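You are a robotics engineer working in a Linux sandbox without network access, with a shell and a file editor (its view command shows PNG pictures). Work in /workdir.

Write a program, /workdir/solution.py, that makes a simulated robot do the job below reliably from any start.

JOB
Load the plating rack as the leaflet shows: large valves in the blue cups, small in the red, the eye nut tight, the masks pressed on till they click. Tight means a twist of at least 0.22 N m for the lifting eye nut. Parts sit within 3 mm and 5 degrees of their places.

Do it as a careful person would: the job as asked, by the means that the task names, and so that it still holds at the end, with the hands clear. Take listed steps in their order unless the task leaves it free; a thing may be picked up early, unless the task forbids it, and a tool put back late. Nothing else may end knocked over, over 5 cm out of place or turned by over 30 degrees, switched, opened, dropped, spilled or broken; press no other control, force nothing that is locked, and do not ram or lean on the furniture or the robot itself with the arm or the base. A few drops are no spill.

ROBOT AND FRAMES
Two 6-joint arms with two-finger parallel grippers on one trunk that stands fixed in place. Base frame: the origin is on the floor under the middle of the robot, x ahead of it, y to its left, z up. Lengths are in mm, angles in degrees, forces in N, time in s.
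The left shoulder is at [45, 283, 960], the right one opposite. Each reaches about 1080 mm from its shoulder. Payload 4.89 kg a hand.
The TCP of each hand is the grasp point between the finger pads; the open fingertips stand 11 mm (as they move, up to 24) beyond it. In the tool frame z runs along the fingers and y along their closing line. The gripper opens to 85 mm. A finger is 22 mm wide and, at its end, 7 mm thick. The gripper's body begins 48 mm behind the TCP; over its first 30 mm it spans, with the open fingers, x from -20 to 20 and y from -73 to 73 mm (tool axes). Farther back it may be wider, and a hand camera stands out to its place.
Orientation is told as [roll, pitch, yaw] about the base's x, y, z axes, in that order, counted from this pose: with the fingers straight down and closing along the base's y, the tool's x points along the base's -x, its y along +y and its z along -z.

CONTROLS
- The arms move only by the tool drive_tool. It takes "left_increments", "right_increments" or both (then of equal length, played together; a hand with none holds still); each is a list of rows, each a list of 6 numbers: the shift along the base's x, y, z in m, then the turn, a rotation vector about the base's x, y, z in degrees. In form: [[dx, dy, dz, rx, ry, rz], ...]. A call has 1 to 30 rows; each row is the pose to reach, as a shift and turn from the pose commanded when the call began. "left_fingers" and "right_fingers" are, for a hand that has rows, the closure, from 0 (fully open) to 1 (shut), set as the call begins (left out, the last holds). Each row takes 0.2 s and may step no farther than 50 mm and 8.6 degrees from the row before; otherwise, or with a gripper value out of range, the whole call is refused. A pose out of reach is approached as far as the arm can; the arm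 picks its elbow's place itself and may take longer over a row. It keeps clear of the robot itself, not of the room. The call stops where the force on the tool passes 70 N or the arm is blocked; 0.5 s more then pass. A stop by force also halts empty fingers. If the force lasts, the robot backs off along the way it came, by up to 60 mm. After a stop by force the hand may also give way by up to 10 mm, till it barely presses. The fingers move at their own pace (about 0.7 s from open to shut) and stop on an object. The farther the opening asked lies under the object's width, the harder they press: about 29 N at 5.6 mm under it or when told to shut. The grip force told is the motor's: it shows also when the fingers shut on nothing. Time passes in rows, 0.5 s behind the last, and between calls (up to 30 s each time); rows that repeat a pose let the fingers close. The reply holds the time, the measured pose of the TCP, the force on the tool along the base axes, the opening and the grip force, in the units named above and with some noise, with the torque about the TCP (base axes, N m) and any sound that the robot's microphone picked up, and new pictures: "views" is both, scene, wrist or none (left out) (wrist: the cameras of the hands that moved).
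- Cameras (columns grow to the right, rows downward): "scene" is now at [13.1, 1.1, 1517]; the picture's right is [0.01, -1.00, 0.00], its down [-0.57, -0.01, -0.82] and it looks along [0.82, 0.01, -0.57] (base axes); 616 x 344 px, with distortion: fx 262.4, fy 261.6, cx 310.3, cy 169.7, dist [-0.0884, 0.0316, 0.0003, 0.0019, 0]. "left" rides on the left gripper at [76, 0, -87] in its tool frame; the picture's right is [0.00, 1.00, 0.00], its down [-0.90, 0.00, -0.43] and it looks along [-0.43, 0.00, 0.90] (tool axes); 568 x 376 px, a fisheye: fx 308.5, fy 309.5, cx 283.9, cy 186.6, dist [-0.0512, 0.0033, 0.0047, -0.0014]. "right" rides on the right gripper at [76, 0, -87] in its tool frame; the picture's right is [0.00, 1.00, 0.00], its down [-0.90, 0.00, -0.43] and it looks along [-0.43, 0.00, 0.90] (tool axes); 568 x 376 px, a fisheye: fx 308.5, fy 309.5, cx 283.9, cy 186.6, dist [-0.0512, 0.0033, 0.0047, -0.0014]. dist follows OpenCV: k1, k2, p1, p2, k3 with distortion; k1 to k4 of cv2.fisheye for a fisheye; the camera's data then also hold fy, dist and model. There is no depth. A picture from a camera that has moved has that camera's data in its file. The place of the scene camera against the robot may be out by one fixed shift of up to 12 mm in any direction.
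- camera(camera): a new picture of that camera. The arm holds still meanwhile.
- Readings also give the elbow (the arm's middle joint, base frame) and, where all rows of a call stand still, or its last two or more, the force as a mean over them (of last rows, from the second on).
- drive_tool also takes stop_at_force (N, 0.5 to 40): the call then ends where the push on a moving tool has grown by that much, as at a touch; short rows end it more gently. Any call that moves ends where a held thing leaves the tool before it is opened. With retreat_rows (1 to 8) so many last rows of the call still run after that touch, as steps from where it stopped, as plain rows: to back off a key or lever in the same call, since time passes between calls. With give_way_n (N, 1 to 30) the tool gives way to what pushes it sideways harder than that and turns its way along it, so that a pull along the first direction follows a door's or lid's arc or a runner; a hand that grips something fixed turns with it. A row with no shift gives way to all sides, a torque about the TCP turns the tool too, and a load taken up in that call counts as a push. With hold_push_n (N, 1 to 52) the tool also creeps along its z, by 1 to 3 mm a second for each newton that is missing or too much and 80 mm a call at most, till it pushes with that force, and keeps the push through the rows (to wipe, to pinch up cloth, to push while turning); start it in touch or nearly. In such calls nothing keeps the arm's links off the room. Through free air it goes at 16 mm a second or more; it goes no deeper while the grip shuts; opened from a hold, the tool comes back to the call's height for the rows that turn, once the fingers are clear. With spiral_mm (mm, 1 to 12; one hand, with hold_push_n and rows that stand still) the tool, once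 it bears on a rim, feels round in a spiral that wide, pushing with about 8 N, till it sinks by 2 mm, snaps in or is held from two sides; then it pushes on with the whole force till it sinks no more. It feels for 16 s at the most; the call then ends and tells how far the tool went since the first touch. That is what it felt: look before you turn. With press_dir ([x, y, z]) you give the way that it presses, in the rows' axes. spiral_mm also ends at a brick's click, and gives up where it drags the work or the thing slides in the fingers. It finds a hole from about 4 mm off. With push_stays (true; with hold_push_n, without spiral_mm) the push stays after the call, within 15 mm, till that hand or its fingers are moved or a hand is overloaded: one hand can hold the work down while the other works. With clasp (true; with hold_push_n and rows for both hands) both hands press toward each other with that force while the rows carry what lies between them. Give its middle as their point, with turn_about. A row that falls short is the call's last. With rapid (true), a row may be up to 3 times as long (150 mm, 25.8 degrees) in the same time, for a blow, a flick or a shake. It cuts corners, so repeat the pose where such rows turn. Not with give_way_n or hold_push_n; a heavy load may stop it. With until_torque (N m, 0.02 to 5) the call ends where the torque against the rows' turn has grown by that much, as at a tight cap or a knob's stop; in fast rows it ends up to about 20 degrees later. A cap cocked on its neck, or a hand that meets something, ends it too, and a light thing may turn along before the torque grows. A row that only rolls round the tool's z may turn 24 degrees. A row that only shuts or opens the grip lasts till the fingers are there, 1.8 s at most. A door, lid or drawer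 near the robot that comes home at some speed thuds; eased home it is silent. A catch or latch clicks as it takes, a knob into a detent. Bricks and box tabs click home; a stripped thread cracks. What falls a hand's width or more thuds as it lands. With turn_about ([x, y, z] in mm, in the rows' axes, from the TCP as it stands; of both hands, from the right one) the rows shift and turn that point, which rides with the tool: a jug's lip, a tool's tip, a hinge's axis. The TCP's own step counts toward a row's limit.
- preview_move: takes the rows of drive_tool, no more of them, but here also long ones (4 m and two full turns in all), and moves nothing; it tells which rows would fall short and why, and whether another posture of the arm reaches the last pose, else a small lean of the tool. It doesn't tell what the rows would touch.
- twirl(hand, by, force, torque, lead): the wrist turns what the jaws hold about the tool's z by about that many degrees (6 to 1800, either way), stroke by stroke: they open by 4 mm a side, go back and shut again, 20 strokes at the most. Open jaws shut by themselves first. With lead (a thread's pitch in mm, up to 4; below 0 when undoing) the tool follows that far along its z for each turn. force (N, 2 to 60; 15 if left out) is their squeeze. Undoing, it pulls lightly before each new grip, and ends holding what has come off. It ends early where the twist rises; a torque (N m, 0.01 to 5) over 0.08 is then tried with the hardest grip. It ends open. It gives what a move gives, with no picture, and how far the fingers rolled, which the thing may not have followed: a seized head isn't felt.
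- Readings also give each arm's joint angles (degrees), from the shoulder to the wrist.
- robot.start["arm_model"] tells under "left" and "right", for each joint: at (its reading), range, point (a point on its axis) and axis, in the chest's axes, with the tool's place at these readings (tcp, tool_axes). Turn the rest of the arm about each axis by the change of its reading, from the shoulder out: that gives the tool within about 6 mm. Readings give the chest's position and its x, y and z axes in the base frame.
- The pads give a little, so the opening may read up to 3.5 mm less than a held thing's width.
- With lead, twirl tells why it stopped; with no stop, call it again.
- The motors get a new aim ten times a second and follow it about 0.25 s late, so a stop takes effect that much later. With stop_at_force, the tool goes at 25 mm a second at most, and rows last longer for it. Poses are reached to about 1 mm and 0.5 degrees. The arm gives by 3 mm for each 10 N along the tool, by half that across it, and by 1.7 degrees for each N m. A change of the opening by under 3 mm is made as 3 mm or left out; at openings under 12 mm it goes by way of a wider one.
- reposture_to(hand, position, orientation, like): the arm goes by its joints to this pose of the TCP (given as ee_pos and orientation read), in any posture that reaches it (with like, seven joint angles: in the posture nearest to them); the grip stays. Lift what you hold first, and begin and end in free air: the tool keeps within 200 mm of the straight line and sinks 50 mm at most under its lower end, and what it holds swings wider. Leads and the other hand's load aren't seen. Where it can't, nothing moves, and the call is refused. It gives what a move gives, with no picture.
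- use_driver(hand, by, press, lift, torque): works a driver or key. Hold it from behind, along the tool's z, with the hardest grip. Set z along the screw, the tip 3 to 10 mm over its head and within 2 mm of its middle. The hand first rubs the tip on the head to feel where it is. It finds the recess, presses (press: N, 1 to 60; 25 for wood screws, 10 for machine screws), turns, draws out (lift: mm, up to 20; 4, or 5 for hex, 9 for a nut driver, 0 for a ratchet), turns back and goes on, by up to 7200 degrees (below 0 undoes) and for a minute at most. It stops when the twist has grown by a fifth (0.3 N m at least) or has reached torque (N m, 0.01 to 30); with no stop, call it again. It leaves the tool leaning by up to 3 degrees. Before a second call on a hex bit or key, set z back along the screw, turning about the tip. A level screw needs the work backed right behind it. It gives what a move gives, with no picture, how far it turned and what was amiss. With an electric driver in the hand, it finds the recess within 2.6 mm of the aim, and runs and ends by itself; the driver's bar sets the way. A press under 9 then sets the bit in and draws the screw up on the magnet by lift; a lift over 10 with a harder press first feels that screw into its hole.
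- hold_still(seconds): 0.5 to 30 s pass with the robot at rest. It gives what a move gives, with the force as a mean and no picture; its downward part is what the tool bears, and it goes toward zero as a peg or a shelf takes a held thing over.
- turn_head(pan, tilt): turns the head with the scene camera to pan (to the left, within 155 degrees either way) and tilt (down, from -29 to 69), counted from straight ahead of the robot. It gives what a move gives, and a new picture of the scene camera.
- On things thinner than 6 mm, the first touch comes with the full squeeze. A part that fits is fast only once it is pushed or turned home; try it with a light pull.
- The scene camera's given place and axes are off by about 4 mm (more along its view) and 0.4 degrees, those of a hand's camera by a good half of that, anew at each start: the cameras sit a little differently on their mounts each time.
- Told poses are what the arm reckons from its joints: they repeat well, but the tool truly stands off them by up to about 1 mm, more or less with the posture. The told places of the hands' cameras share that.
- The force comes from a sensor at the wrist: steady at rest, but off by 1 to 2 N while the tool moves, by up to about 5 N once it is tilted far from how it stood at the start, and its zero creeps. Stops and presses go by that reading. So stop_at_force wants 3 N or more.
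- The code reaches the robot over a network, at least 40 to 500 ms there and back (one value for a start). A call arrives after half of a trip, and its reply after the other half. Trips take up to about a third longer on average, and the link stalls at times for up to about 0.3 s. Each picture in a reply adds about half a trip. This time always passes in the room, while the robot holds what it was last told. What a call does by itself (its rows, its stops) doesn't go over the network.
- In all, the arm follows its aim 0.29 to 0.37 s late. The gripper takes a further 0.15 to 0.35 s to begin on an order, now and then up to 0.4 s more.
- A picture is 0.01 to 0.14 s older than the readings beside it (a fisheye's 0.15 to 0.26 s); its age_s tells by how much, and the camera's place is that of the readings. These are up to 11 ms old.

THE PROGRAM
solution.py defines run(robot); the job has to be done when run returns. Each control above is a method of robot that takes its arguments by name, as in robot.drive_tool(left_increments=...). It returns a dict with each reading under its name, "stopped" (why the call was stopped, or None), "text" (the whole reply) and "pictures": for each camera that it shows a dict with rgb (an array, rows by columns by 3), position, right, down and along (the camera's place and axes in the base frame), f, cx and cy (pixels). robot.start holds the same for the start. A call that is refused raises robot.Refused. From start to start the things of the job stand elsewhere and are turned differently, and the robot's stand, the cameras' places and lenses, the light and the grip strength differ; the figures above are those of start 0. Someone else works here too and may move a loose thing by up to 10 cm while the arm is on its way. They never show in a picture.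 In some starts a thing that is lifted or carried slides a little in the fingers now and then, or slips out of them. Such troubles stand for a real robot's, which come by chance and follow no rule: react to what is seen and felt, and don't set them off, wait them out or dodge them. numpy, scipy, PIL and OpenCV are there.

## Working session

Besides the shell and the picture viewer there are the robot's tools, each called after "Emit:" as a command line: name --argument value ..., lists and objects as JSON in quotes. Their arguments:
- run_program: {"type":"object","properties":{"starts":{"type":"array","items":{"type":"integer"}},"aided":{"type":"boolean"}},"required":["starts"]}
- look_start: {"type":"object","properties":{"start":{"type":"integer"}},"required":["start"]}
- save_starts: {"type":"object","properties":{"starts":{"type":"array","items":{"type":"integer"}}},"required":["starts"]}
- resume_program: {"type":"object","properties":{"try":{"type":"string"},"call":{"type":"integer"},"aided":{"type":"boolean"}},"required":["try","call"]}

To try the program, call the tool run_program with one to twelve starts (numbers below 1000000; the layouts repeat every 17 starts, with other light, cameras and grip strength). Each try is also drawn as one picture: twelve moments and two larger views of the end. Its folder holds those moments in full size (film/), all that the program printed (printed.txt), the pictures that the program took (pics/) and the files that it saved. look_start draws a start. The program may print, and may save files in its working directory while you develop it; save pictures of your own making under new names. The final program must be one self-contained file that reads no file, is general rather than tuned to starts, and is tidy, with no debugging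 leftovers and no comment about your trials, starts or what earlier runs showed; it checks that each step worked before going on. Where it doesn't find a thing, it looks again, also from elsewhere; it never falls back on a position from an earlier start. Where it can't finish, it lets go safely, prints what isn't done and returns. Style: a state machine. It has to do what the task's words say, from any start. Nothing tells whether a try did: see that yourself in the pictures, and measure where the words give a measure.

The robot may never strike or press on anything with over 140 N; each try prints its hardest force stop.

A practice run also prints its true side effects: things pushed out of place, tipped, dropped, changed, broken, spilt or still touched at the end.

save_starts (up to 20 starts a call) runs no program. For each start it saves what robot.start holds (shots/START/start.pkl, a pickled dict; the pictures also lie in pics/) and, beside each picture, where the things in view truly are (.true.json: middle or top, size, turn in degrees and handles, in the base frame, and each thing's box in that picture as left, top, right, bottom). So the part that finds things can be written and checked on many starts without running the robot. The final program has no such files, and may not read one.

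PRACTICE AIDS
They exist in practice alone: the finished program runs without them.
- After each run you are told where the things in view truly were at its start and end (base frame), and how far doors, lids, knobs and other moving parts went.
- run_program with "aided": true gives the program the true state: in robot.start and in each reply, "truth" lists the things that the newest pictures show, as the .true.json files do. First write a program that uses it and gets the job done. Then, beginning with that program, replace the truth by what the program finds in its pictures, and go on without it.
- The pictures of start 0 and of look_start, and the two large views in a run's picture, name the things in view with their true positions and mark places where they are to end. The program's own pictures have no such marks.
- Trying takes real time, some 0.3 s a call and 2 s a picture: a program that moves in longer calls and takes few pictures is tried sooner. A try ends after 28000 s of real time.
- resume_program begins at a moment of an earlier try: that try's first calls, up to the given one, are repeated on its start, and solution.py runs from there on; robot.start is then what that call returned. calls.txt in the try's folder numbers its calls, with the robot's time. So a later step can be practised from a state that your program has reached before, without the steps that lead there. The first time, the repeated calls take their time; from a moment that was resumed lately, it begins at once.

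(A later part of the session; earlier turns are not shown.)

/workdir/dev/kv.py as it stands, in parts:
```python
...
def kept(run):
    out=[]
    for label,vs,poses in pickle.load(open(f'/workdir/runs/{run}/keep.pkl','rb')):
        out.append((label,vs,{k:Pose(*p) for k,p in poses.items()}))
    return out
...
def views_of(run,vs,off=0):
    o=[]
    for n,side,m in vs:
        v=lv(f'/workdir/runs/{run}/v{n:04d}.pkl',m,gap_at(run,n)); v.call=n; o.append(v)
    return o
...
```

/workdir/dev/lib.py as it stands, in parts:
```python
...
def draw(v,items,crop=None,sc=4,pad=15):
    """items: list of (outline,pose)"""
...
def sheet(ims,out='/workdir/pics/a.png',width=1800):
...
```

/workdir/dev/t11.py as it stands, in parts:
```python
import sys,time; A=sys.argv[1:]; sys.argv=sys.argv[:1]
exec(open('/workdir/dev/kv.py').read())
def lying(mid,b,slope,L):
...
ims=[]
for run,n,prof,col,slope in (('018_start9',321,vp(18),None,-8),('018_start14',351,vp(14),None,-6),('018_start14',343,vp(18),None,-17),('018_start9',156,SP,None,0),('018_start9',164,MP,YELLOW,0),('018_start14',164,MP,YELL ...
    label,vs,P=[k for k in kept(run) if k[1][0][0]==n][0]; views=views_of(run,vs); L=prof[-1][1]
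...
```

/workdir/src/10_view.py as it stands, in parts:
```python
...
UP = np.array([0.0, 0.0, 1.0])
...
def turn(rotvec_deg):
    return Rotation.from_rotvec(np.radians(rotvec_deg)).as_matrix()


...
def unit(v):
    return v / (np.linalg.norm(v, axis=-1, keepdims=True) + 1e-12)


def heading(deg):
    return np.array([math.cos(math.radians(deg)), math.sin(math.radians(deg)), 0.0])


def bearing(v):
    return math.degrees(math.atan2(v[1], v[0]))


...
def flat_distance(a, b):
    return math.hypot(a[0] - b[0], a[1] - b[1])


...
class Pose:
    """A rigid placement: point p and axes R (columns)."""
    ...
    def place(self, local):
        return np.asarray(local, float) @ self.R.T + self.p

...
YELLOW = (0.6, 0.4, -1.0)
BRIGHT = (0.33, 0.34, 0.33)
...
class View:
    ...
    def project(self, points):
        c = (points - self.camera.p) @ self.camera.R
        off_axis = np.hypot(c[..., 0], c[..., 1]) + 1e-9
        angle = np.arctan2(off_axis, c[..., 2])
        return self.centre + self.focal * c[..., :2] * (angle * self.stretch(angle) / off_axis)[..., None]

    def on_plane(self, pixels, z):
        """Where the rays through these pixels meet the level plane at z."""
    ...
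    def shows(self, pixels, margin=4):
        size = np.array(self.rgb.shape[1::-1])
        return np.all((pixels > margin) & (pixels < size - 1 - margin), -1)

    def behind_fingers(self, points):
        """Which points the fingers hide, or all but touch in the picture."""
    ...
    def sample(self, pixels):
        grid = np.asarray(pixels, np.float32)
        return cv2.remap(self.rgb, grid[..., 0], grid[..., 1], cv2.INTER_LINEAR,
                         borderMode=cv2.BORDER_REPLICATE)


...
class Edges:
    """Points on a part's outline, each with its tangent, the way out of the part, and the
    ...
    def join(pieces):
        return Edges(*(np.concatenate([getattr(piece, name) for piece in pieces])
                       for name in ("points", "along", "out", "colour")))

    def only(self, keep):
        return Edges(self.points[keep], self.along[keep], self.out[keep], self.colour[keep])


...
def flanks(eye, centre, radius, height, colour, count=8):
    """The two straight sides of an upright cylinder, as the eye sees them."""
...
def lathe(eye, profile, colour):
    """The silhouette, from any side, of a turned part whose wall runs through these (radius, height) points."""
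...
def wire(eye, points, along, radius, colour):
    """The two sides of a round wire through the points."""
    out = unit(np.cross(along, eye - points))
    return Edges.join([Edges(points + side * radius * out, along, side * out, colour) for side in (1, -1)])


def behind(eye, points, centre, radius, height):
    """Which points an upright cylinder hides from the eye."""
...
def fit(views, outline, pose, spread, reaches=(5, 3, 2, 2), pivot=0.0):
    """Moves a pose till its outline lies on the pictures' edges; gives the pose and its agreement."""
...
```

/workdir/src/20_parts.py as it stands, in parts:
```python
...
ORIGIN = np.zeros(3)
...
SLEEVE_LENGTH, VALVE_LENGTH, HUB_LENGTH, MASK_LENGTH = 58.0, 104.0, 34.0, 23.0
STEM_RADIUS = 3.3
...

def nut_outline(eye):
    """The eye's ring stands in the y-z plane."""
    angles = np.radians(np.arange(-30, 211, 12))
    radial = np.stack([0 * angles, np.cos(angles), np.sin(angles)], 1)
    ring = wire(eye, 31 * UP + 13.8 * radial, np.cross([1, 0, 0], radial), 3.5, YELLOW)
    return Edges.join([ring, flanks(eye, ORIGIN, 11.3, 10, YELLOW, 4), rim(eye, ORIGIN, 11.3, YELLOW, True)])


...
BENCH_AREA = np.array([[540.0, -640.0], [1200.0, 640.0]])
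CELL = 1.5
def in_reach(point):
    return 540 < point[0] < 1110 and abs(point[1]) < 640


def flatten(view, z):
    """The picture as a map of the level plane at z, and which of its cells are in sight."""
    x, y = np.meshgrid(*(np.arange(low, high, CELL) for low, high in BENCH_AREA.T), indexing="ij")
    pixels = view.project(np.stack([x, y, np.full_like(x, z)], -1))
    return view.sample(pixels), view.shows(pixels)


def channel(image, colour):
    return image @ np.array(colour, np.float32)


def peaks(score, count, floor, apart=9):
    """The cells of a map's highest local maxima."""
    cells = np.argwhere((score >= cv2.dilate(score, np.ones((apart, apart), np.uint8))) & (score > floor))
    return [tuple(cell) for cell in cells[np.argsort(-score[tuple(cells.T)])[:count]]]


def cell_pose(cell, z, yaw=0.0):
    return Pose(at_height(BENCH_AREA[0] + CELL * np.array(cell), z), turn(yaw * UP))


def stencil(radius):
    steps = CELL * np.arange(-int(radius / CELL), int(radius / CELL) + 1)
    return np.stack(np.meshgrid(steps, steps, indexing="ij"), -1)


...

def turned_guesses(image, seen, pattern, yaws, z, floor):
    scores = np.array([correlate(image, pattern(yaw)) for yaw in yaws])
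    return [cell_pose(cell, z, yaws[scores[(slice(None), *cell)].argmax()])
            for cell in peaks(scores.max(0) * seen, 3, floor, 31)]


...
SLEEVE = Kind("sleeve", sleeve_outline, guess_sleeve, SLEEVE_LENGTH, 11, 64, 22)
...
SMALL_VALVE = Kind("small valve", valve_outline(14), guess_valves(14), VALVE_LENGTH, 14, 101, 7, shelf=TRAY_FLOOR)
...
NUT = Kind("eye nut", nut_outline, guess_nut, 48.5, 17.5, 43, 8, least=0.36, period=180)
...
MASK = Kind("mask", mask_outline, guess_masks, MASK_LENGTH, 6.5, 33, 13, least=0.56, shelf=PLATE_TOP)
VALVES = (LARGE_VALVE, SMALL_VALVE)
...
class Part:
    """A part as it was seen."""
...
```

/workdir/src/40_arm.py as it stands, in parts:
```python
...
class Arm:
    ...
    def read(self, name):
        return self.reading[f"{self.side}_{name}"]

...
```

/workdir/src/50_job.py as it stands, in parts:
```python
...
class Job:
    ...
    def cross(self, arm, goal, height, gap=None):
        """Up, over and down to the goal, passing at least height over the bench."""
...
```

View /workdir/pics/b.png

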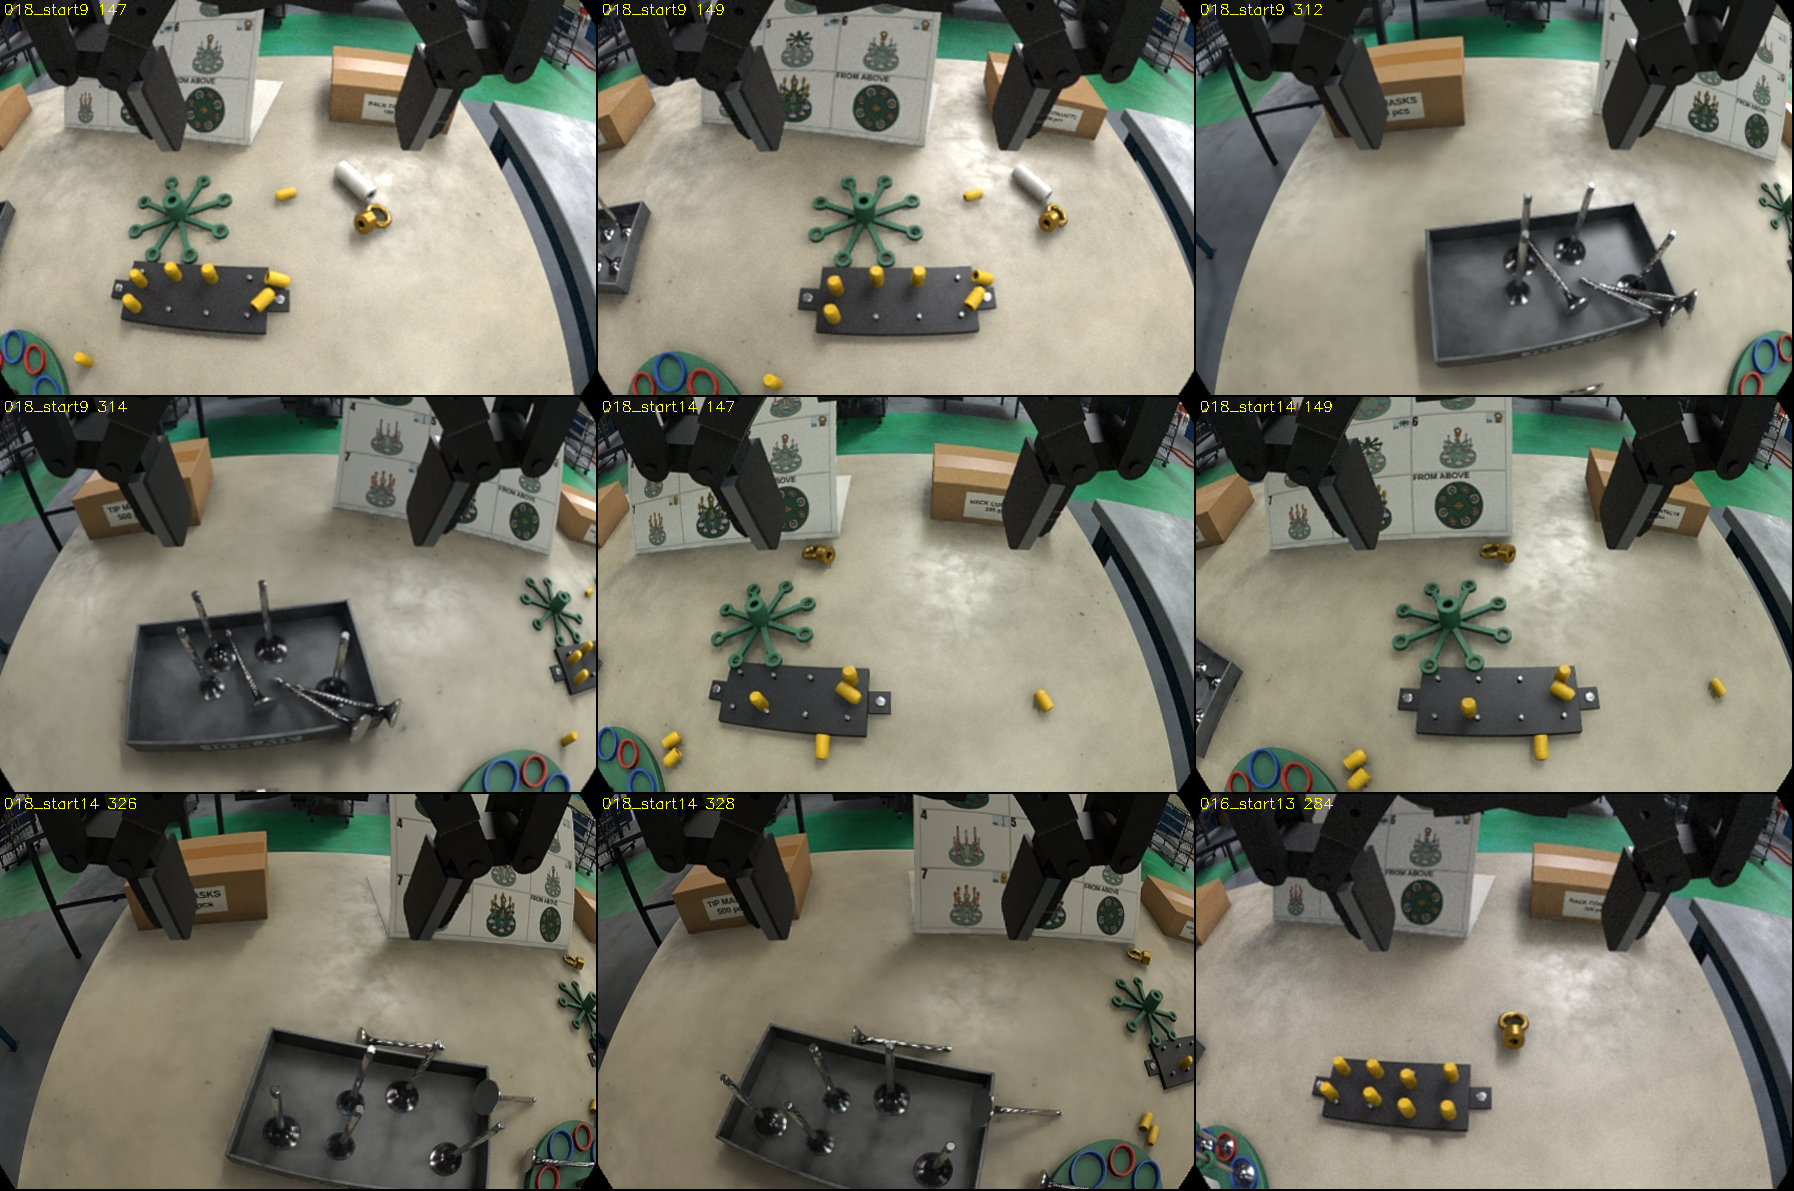

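View /workdir/pics/a.png

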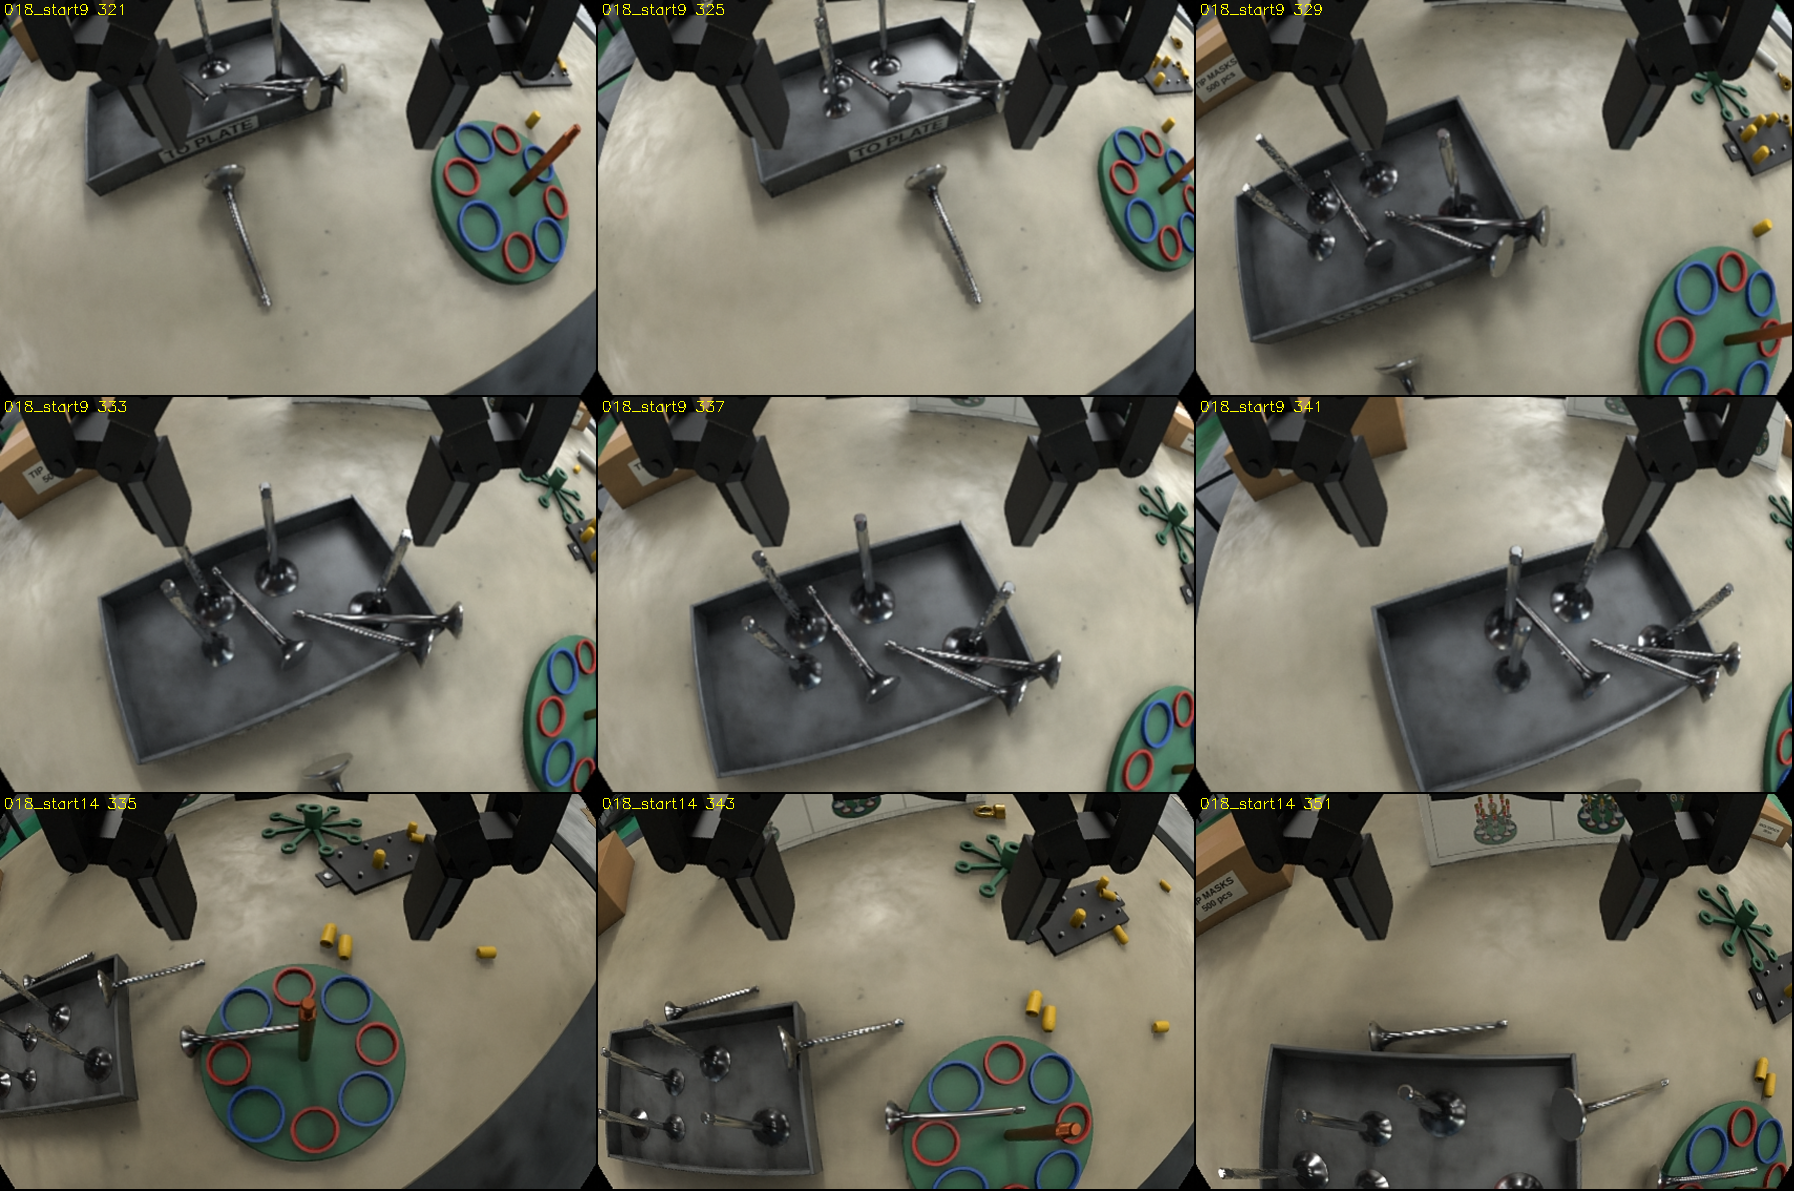

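```bash
cd /workdir && cp -r src dev/src_old3 && cat > src/30_fallen.py <<'E'
# ---------------------------------------------------------------- parts that have fallen over

def valve_profile(radius):
    return ((radius, 0), (radius, 1.5), (radius - 3, 4.3), (7.5, 9), (4.5, 15), (STEM_RADIUS, 23),
            (STEM_RADIUS, VALVE_LENGTH))


MASK_PROFILE = ((6.45, 0), (6.45, 18), (5.6, 21), (3.8, MASK_LENGTH))
SLEEVE_PROFILE = ((11, 0), (11, SLEEVE_LENGTH))


def turned(profile, colour=None):
    return lambda eye: lathe(eye, profile, colour)


def fallen_nut_outline(eye):
    ring = nut_ring(eye)
    return Edges.join([ring.only(~behind(eye, ring.points, ORIGIN, 12, 13)), lathe(eye, ((11.3, 0), (11.3, 11)), YELLOW)])


def yellowness(image):
    return channel(image, YELLOW)


def paleness(image):
    return image[..., 2]


def glint(image):
    grey = np.log(channel(image, BRIGHT) + 15)
    return cv2.morphologyEx(grey, cv2.MORPH_TOPHAT, np.ones((4, 4), np.uint8)).clip(0, 0.5)


@dataclass(frozen=True)
class Fallen:
    """How a kind of part looks, and is taken, when it lies on its side."""
    kind: Kind
    outline: Callable
    feature: Callable       # makes it stand out in a map,
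    bar: tuple              # where it is a bar of this width, from one height on the part to another
    rests: tuple            # how high over the bench the two ends of its axis may lie
    least: float


def fallen_valve(kind):
    return Fallen(kind, turned(valve_profile(kind.radius)), glint, (3, 20, VALVE_LENGTH),
                  ((kind.radius + 2, 5), (38, 5), (kind.radius + 2, 34)), 0.36)


FALLEN = {fallen.kind: fallen for fallen in (
    *map(fallen_valve, VALVES),
    Fallen(SLEEVE, turned(SLEEVE_PROFILE), paleness, (22, 0, SLEEVE_LENGTH), ((11, 11), (19, 19)), 0.55),
    Fallen(NUT, fallen_nut_outline, yellowness, (26, 0, NUT.height), ((13.5, 2.5), (21.5, 10.5)), 0.36),
    Fallen(MASK, turned(MASK_PROFILE, YELLOW), yellowness, (13, 0, MASK_LENGTH), ((6.5, 6.5), (15, 15)), 0.6))}


def lying_pose(bottom, axis):
    """The pose of a part whose axis runs from its underside this way; the ring of a nut lies flat."""
    return Pose(bottom, turn(bearing(axis) * UP) @ turn([0, math.degrees(math.acos(unit(axis)[2])), 0]))


def guess_fallen(fallen, view, bench):
    """For each bar in the picture, the ways in which the part may lie there."""
    width, first, last = fallen.bar
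    half = (last - first) / 2

    def pattern(yaw):
        along, across = (np.abs(stencil(half + 6) @ heading(yaw + side)[:2]) for side in (0, 90))
        return (along < half) & (across < width / 2 + 0.3)

    level = bench + np.mean(fallen.rests[0])
    image, seen = flatten(view, level)
    yaws = np.arange(0, 180, min(15, 120 / half))
    for bar in turned_guesses(fallen.feature(image), seen, pattern, yaws, level, 0.2, 12, 11):
        poses = []
        for way in (1, -1):
            for shift in np.arange(-0.3, 0.31, 0.15) * half * (half > 30):
                ends = view.project(bar.place(np.outer([shift - half, shift + half], [way, 0, 0])))
                for rest in fallen.rests:
                    low, high = (view.on_plane(end, bench + np.interp(height, (0, fallen.kind.height), rest))
                                 for end, height in zip(ends, (first, last)))
                    axis = unit(high - low)
                    poses.append(lying_pose((low + high) / 2 - (first + half) * axis, axis))
        if in_reach(bar.p):
            yield poses[:None if half > 30 else 2 * len(fallen.rests)]
E
python - <<'E'
import re
s=open('/workdir/src/20_parts.py').read()
s=s.replace('''def nut_outline(eye):
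    """The eye's ring stands in the y-z plane."""
    angles = np.radians(np.arange(-30, 211, 12))
    radial = np.stack([0 * angles, np.cos(angles), np.sin(angles)], 1)
    ring = wire(eye, 31 * UP + 13.8 * radial, np.cross([1, 0, 0], radial), 3.5, YELLOW)
    return Edges.join([ring, flanks(''','''def nut_ring(eye):
    """The nut's ring stands in the y-z plane."""
    angles = np.radians(np.arange(-30, 211, 12))
    radial = np.stack([0 * angles, np.cos(angles), np.sin(angles)], 1)
    return wire(eye, 31 * UP + 13.8 * radial, np.cross([1, 0, 0], radial), 3.5, YELLOW)


def nut_outline(eye):
    return Edges.join([nut_ring(eye), flanks(''')
s=s.replace('''def turned_guesses(image, seen, pattern, yaws, z, floor):''','''def turned_guesses(image, seen, pattern, yaws, z, floor, count=3, apart=31):''').replace("peaks(scores.max(0) * seen, 3, floor, 31)","peaks(scores.max(0) * seen, count, floor, apart)")
open('/workdir/src/20_parts.py','w').write(s)
E
cat > dev/t12.py <<'E'
import sys,time; A=sys.argv[1:]; sys.argv=sys.argv[:1]
exec(open('/workdir/dev/kv.py').read())
ims=[]
for run,n in (('018_start9',312),('018_start14',326),('018_start14',343),('018_start9',333)):
    label,vs,P=[k for k in kept(run) if n in [x[0] for x in k[1]]][0]; v=[v for v in views_of(run,vs) if v.call==n][0]
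    image,seen=flatten(v,752); f=glint(image)
    im=cv2.cvtColor((f*500*seen).astype(np.uint8),cv2.COLOR_GRAY2BGR)
    im=cv2.resize(im,None,fx=2,fy=2)
    for i,poses in enumerate(guess_fallen(FALLEN[SMALL_VALVE],v,740)):
        p=poses[6]; a,b=[((p.place(h*UP)[:2]-BENCH_AREA[0])/CELL*2)[::-1].astype(int) for h in (20,104)]
        cv2.circle(im,tuple(map(int,a)),3,(0,0,255),1); cv2.circle(im,tuple(map(int,b)),3,(0,0,255),1); cv2.putText(im,str(i),tuple(map(int,(a+b)//2+4)),0,0.4,(0,255,255),1)
    ims.append(im[:760,700:1560])
sheet(ims)
E
python dev/t12.py
```

```text
(no output)
```

View /workdir/pics/a.png

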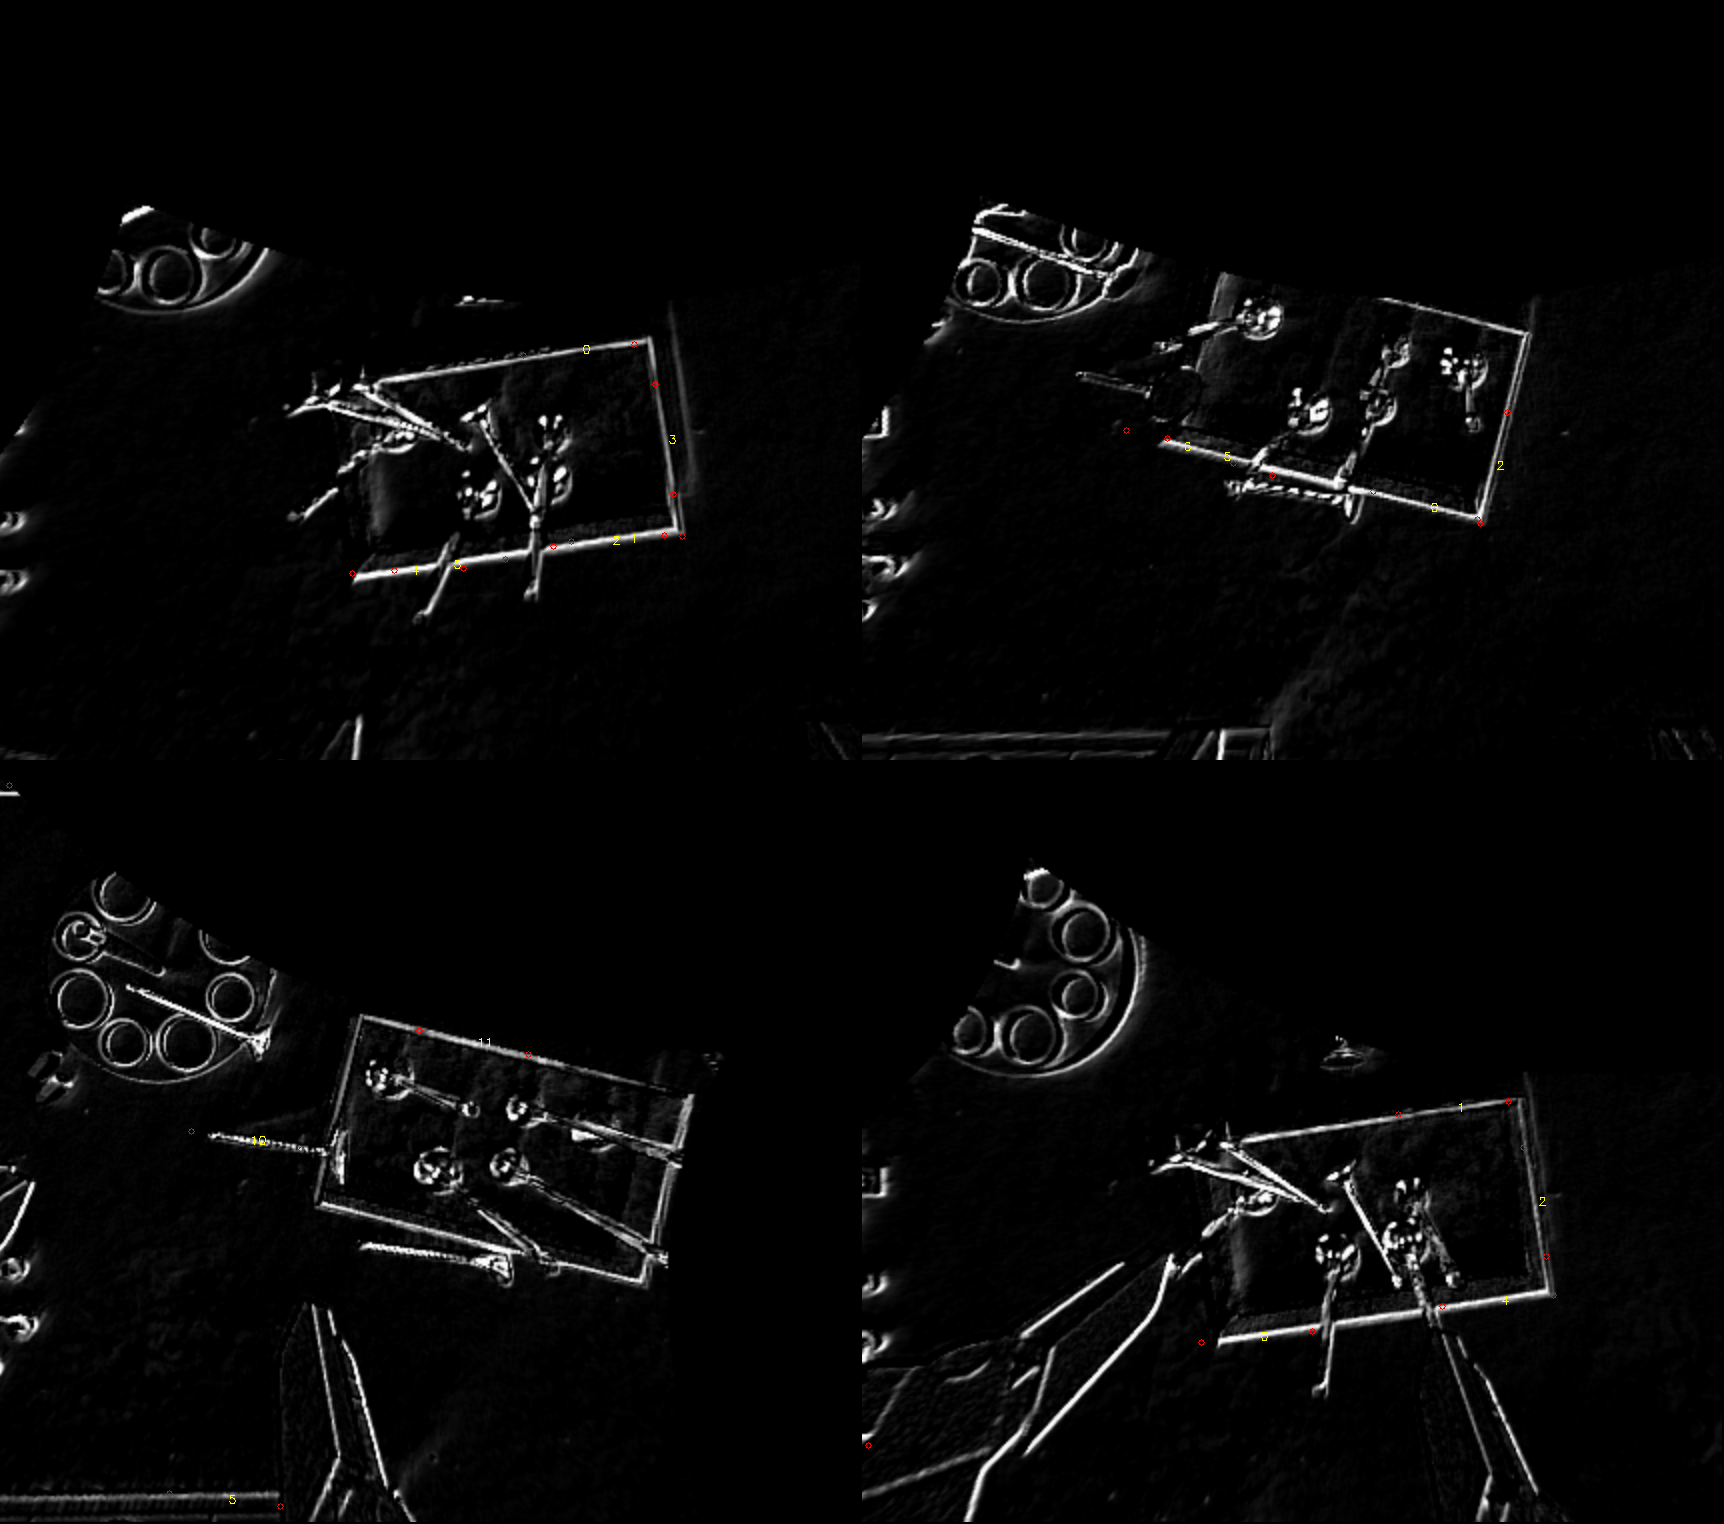

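```bash
cd /workdir && python - <<'E'
s=open('/workdir/src/30_fallen.py').read()
s=s.replace('''    grey = np.log(channel(image, BRIGHT) + 15)
    return cv2.morphologyEx(grey, cv2.MORPH_TOPHAT, np.ones((4, 4), np.uint8)).clip(0, 0.5)''','''    return np.minimum(cv2.morphologyEx(channel(image, BRIGHT), cv2.MORPH_TOPHAT, np.ones((4, 4), np.uint8)), 70)''')
a=s.index('    def pattern(yaw):'); b=s.index('        poses = []')
s=s[:a]+'''    def pattern(yaw):
        along, across = (np.abs(stencil(1.4 * half + 8) @ heading(yaw + side)[:2]) for side in (0, 90))
        line = np.clip((width / 2 - across) / CELL + 0.5, 0, 1)
        inside, beyond = line * (along < half), line * (np.abs(along - 1.2 * half - 3) < 0.2 * half + 2)
        beside = (np.abs(across - width / 2 - 5) < 3) & (along < half)
        return inside / inside.sum() - 0.5 * beyond / beyond.sum() - 0.5 * beside / beside.sum()

    level = bench + np.mean(fallen.rests[0])
    image, seen = flatten(view, level)
    yaws, feature = np.arange(0, 180, min(15, 120 / half)), fallen.feature(image)
    scores = np.array([cv2.filter2D(feature, -1, pattern(yaw)) for yaw in yaws])
    for cell in peaks(scores.max(0) * seen, 12, 8, 11):
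        bar = cell_pose(cell, level, yaws[scores[(slice(None), *cell)].argmax()])
'''+s[b:]
open('/workdir/src/30_fallen.py','w').write(s)
s=open('/workdir/src/20_parts.py').read()
s=s.replace("z, floor, count=3, apart=31):","z, floor):").replace("peaks(scores.max(0) * seen, count, floor, apart)","peaks(scores.max(0) * seen, 3, floor, 31)")
s=s.replace('''    pixels = view.project(np.stack([x, y, np.full_like(x, z)], -1))
    return view.sample(pixels), view.shows(pixels)''','''    points = np.stack([x, y, np.full_like(x, z)], -1)
    pixels = view.project(points)
    return view.sample(pixels), view.shows(pixels) & ~view.behind_fingers(points) & in_reach(points.T).T''')
s=s.replace("return 540 < point[0] < 1110 and abs(point[1]) < 640","return (540 < point[0]) & (point[0] < 1110) & (abs(point[1]) < 640)")
open('/workdir/src/20_parts.py','w').write(s)
E
sed -i 's/f\*500\*seen/f*3.5*seen/' dev/t12.py; python dev/t12.py
```

```text
(no output)
```

View /workdir/pics/a.png

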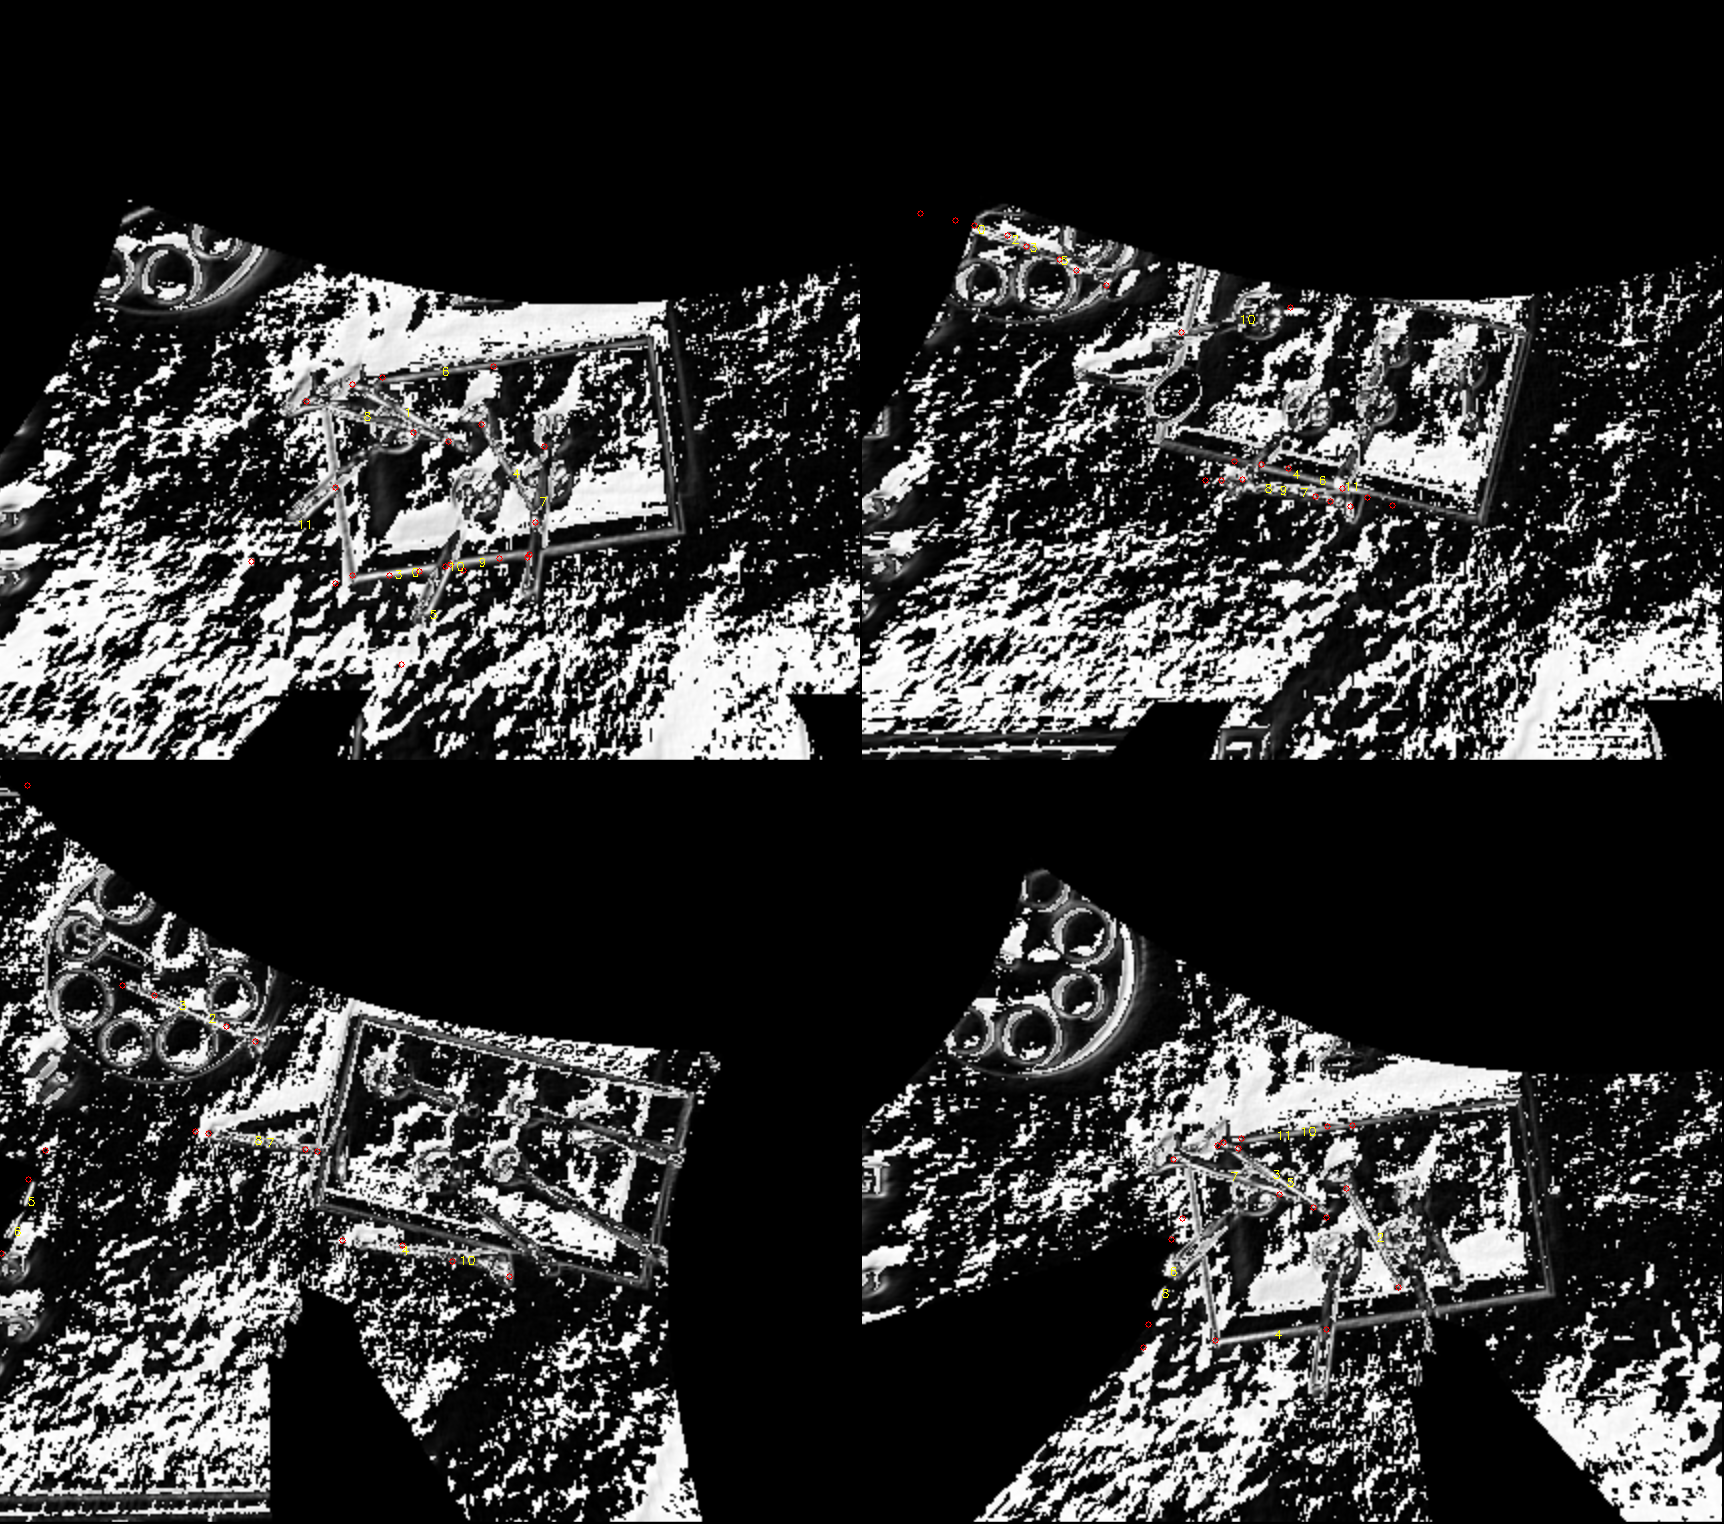

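```bash
cd /workdir && python - <<'E'
s=open('/workdir/src/30_fallen.py').read()
s=s.replace("np.ones((4, 4), np.uint8)), 70)","np.ones((5, 5), np.uint8)), 90)").replace("seen, 12, 8, 11)","seen, 14, 8, 1 + 2 * int(3 + half / 7))")
s+='''

def fit_fallen(fallen, views, pose, reaches=(6, 4, 3, 2)):
    sloping = 15 if fallen.kind in VALVES else 4
    pose, score = fit(views, fallen.outline, pose, [9, 9, 5, sloping, sloping, 20], reaches, fallen.kind.height / 2)
    return Part(fallen.kind, pose, score)


def find_fallen(kinds, views, bench):
    found = []
    for fallen in (FALLEN[kind] for kind in kinds):
        for view in views:
            for poses in guess_fallen(fallen, view, bench):
                rough = [fit_fallen(fallen, views, pose, (5,)) for pose in poses]
                rough.sort(key=lambda part: -part.score)
                found.append(max((fit_fallen(fallen, views, part.pose) for part in rough[:3]), key=lambda part: part.score))
    return sorted(found, key=lambda part: -part.score)
'''
open('/workdir/src/30_fallen.py','w').write(s)
E
cat > dev/t13.py <<'E'
import sys,time; A=sys.argv[1:]; sys.argv=sys.argv[:1]
exec(open('/workdir/dev/kv.py').read())
kinds={'v':VALVES,'m':[MASK],'s':[SLEEVE],'n':[NUT]}[A[0]]
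ims=[]
for a in A[1:]:
  run,ns=a.split(':')
  for n in map(int,ns.split(',')):
    label,vs,P=[k for k in kept(run) if n==k[1][0][0]][0]; views=views_of(run,vs)
    T={tuple(t['centre']):t for v in views for t in v.truth or [] if kinds[0].name.split()[-1] in t['name']}
    t0=time.time(); F=find_fallen(kinds,views,740); print(run,n,label,f'{time.time()-t0:.1f}s',[(c,t['tilt']) for c,t in T.items() if t['tilt']>10])
    shown=[]
    for q in F:
        mid=q.pose.place(q.kind.height/2*UP)
        if any(np.linalg.norm(mid-m)<10 and (k is q.kind) for m,k in shown) or len(shown)>=(8 if A[0] in 'vm' else 3): continue
        shown.append((mid,q.kind))
        t=min(T.values(),key=lambda t:flat_distance(t['centre'],mid)) if T else None
        print('  ',q.kind.name,mid.round(0),f'b{bearing(q.pose.R[:,2]):.0f} l{q.pose.lean:.0f} {q.score:.2f}',(t['name'][-13:],t['tilt'],np.round(mid-t['centre'],1)) if T and flat_distance(t['centre'],mid)<15 else '??')
        if A[0] in 'ns' and len(shown)==1: ims+=[draw(v,[(FALLEN[q.kind].outline,q.pose)],None,6,8) for v in views]
if ims: sheet(ims)
E
python dev/t13.py v 018_start9:312,316,321,333 018_start14:326,330,343 2>&1 | tail -70
```

```text
018_start9 312 fallen survey 15.8s [((714.0, 240.0, 751.0), 98), ((846.0, 197.0, 761.0), 106), ((888.0, 266.0, 753.0), 96), ((848.0, 171.0, 761.0), 106)]
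   large valve [ 823. -193.  763.] b77 l73 0.73 ??
   small valve [ 825. -202.  759.] b77 l76 0.67 ??
   small valve [ 956. -182.  742.] b62 l96 0.60 ??
   small valve [812. 246. 761.] b-81 l91 0.53 ??
   small valve [849. 193. 758.] b48 l107 0.52 ('exhaust valve', 106, array([ 2.7, -3.8, -3.2]))
   small valve [887. 264. 753.] b26 l95 0.51 ('exhaust valve', 96, array([-0.8, -2.1,  0.3]))
   large valve [888. 264. 753.] b27 l92 0.49 ('exhaust valve', 96, array([ 0.3, -1.5,  0.3]))
   large valve [815. 226. 762.] b-79 l101 0.49 ??
018_start9 316 fallen survey 16.3s [((714.0, 240.0, 751.0), 98), ((846.0, 197.0, 761.0), 106), ((888.0, 266.0, 753.0), 96), ((848.0, 171.0, 761.0), 106)]
   small valve [822. 234. 756.] b-85 l86 0.62 ??
   large valve [714. 239. 751.] b-174 l96 0.61 (' intake valve', 98, array([ 0.2, -0.8,  0.4]))
   small valve [858. 167. 750.] b59 l110 0.57 ('exhaust valve', 106, array([  9.7,  -3.5, -10.9]))
   small valve [907. 303. 753.] b6 l92 0.56 (' intake valve', 0, array([  4.5,   8.2, -43.3]))
   small valve [832. 212. 749.] b88 l103 0.56 ??
   large valve [831. 213. 749.] b82 l108 0.55 ??
   large valve [836. 174. 774.] b96 l75 0.55 ('exhaust valve', 106, array([-12.4,   3.1,  13.3]))
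   small valve [714. 239. 750.] b-174 l92 0.54 (' intake valve', 98, array([ 0.2, -0.7, -0.8]))
018_start9 321 fallen close 16.1s [((714.0, 240.0, 751.0), 98), ((846.0, 197.0, 761.0), 106), ((888.0, 266.0, 753.0), 96), ((848.0, 171.0, 761.0), 106)]
   small valve [ 818. -182.  746.] b-83 l99 0.71 ??
   small valve [856. 166. 753.] b62 l108 0.61 ('exhaust valve', 106, array([ 8. , -5.1, -7.6]))
   small valve [889. 263. 748.] b25 l101 0.61 ('exhaust valve', 96, array([ 0.9, -3. , -4.6]))
   small valve [930. 300. 752.] b1 l100 0.60 ??
   large valve [ 817. -169.  748.] b-95 l84 0.57 ??
   large valve [870. 160. 740.] b82 l90 0.57 ??
   small valve [ 841. -248.  755.] b-67 l93 0.57 ??
   large valve [956. 300. 741.] b1 l84 0.56 ??
Traceback (most recent call last):
  File "/workdir/dev/t13.py", line 8, in <module>
    label,vs,P=[k for k in kept(run) if n==k[1][0][0]][0]; views=views_of(run,vs)
               ~~~~~~~~~~~~~~~~~~~~~~~~~~~~~~~~~~~~~~~^^^
IndexError: list index out of range
```

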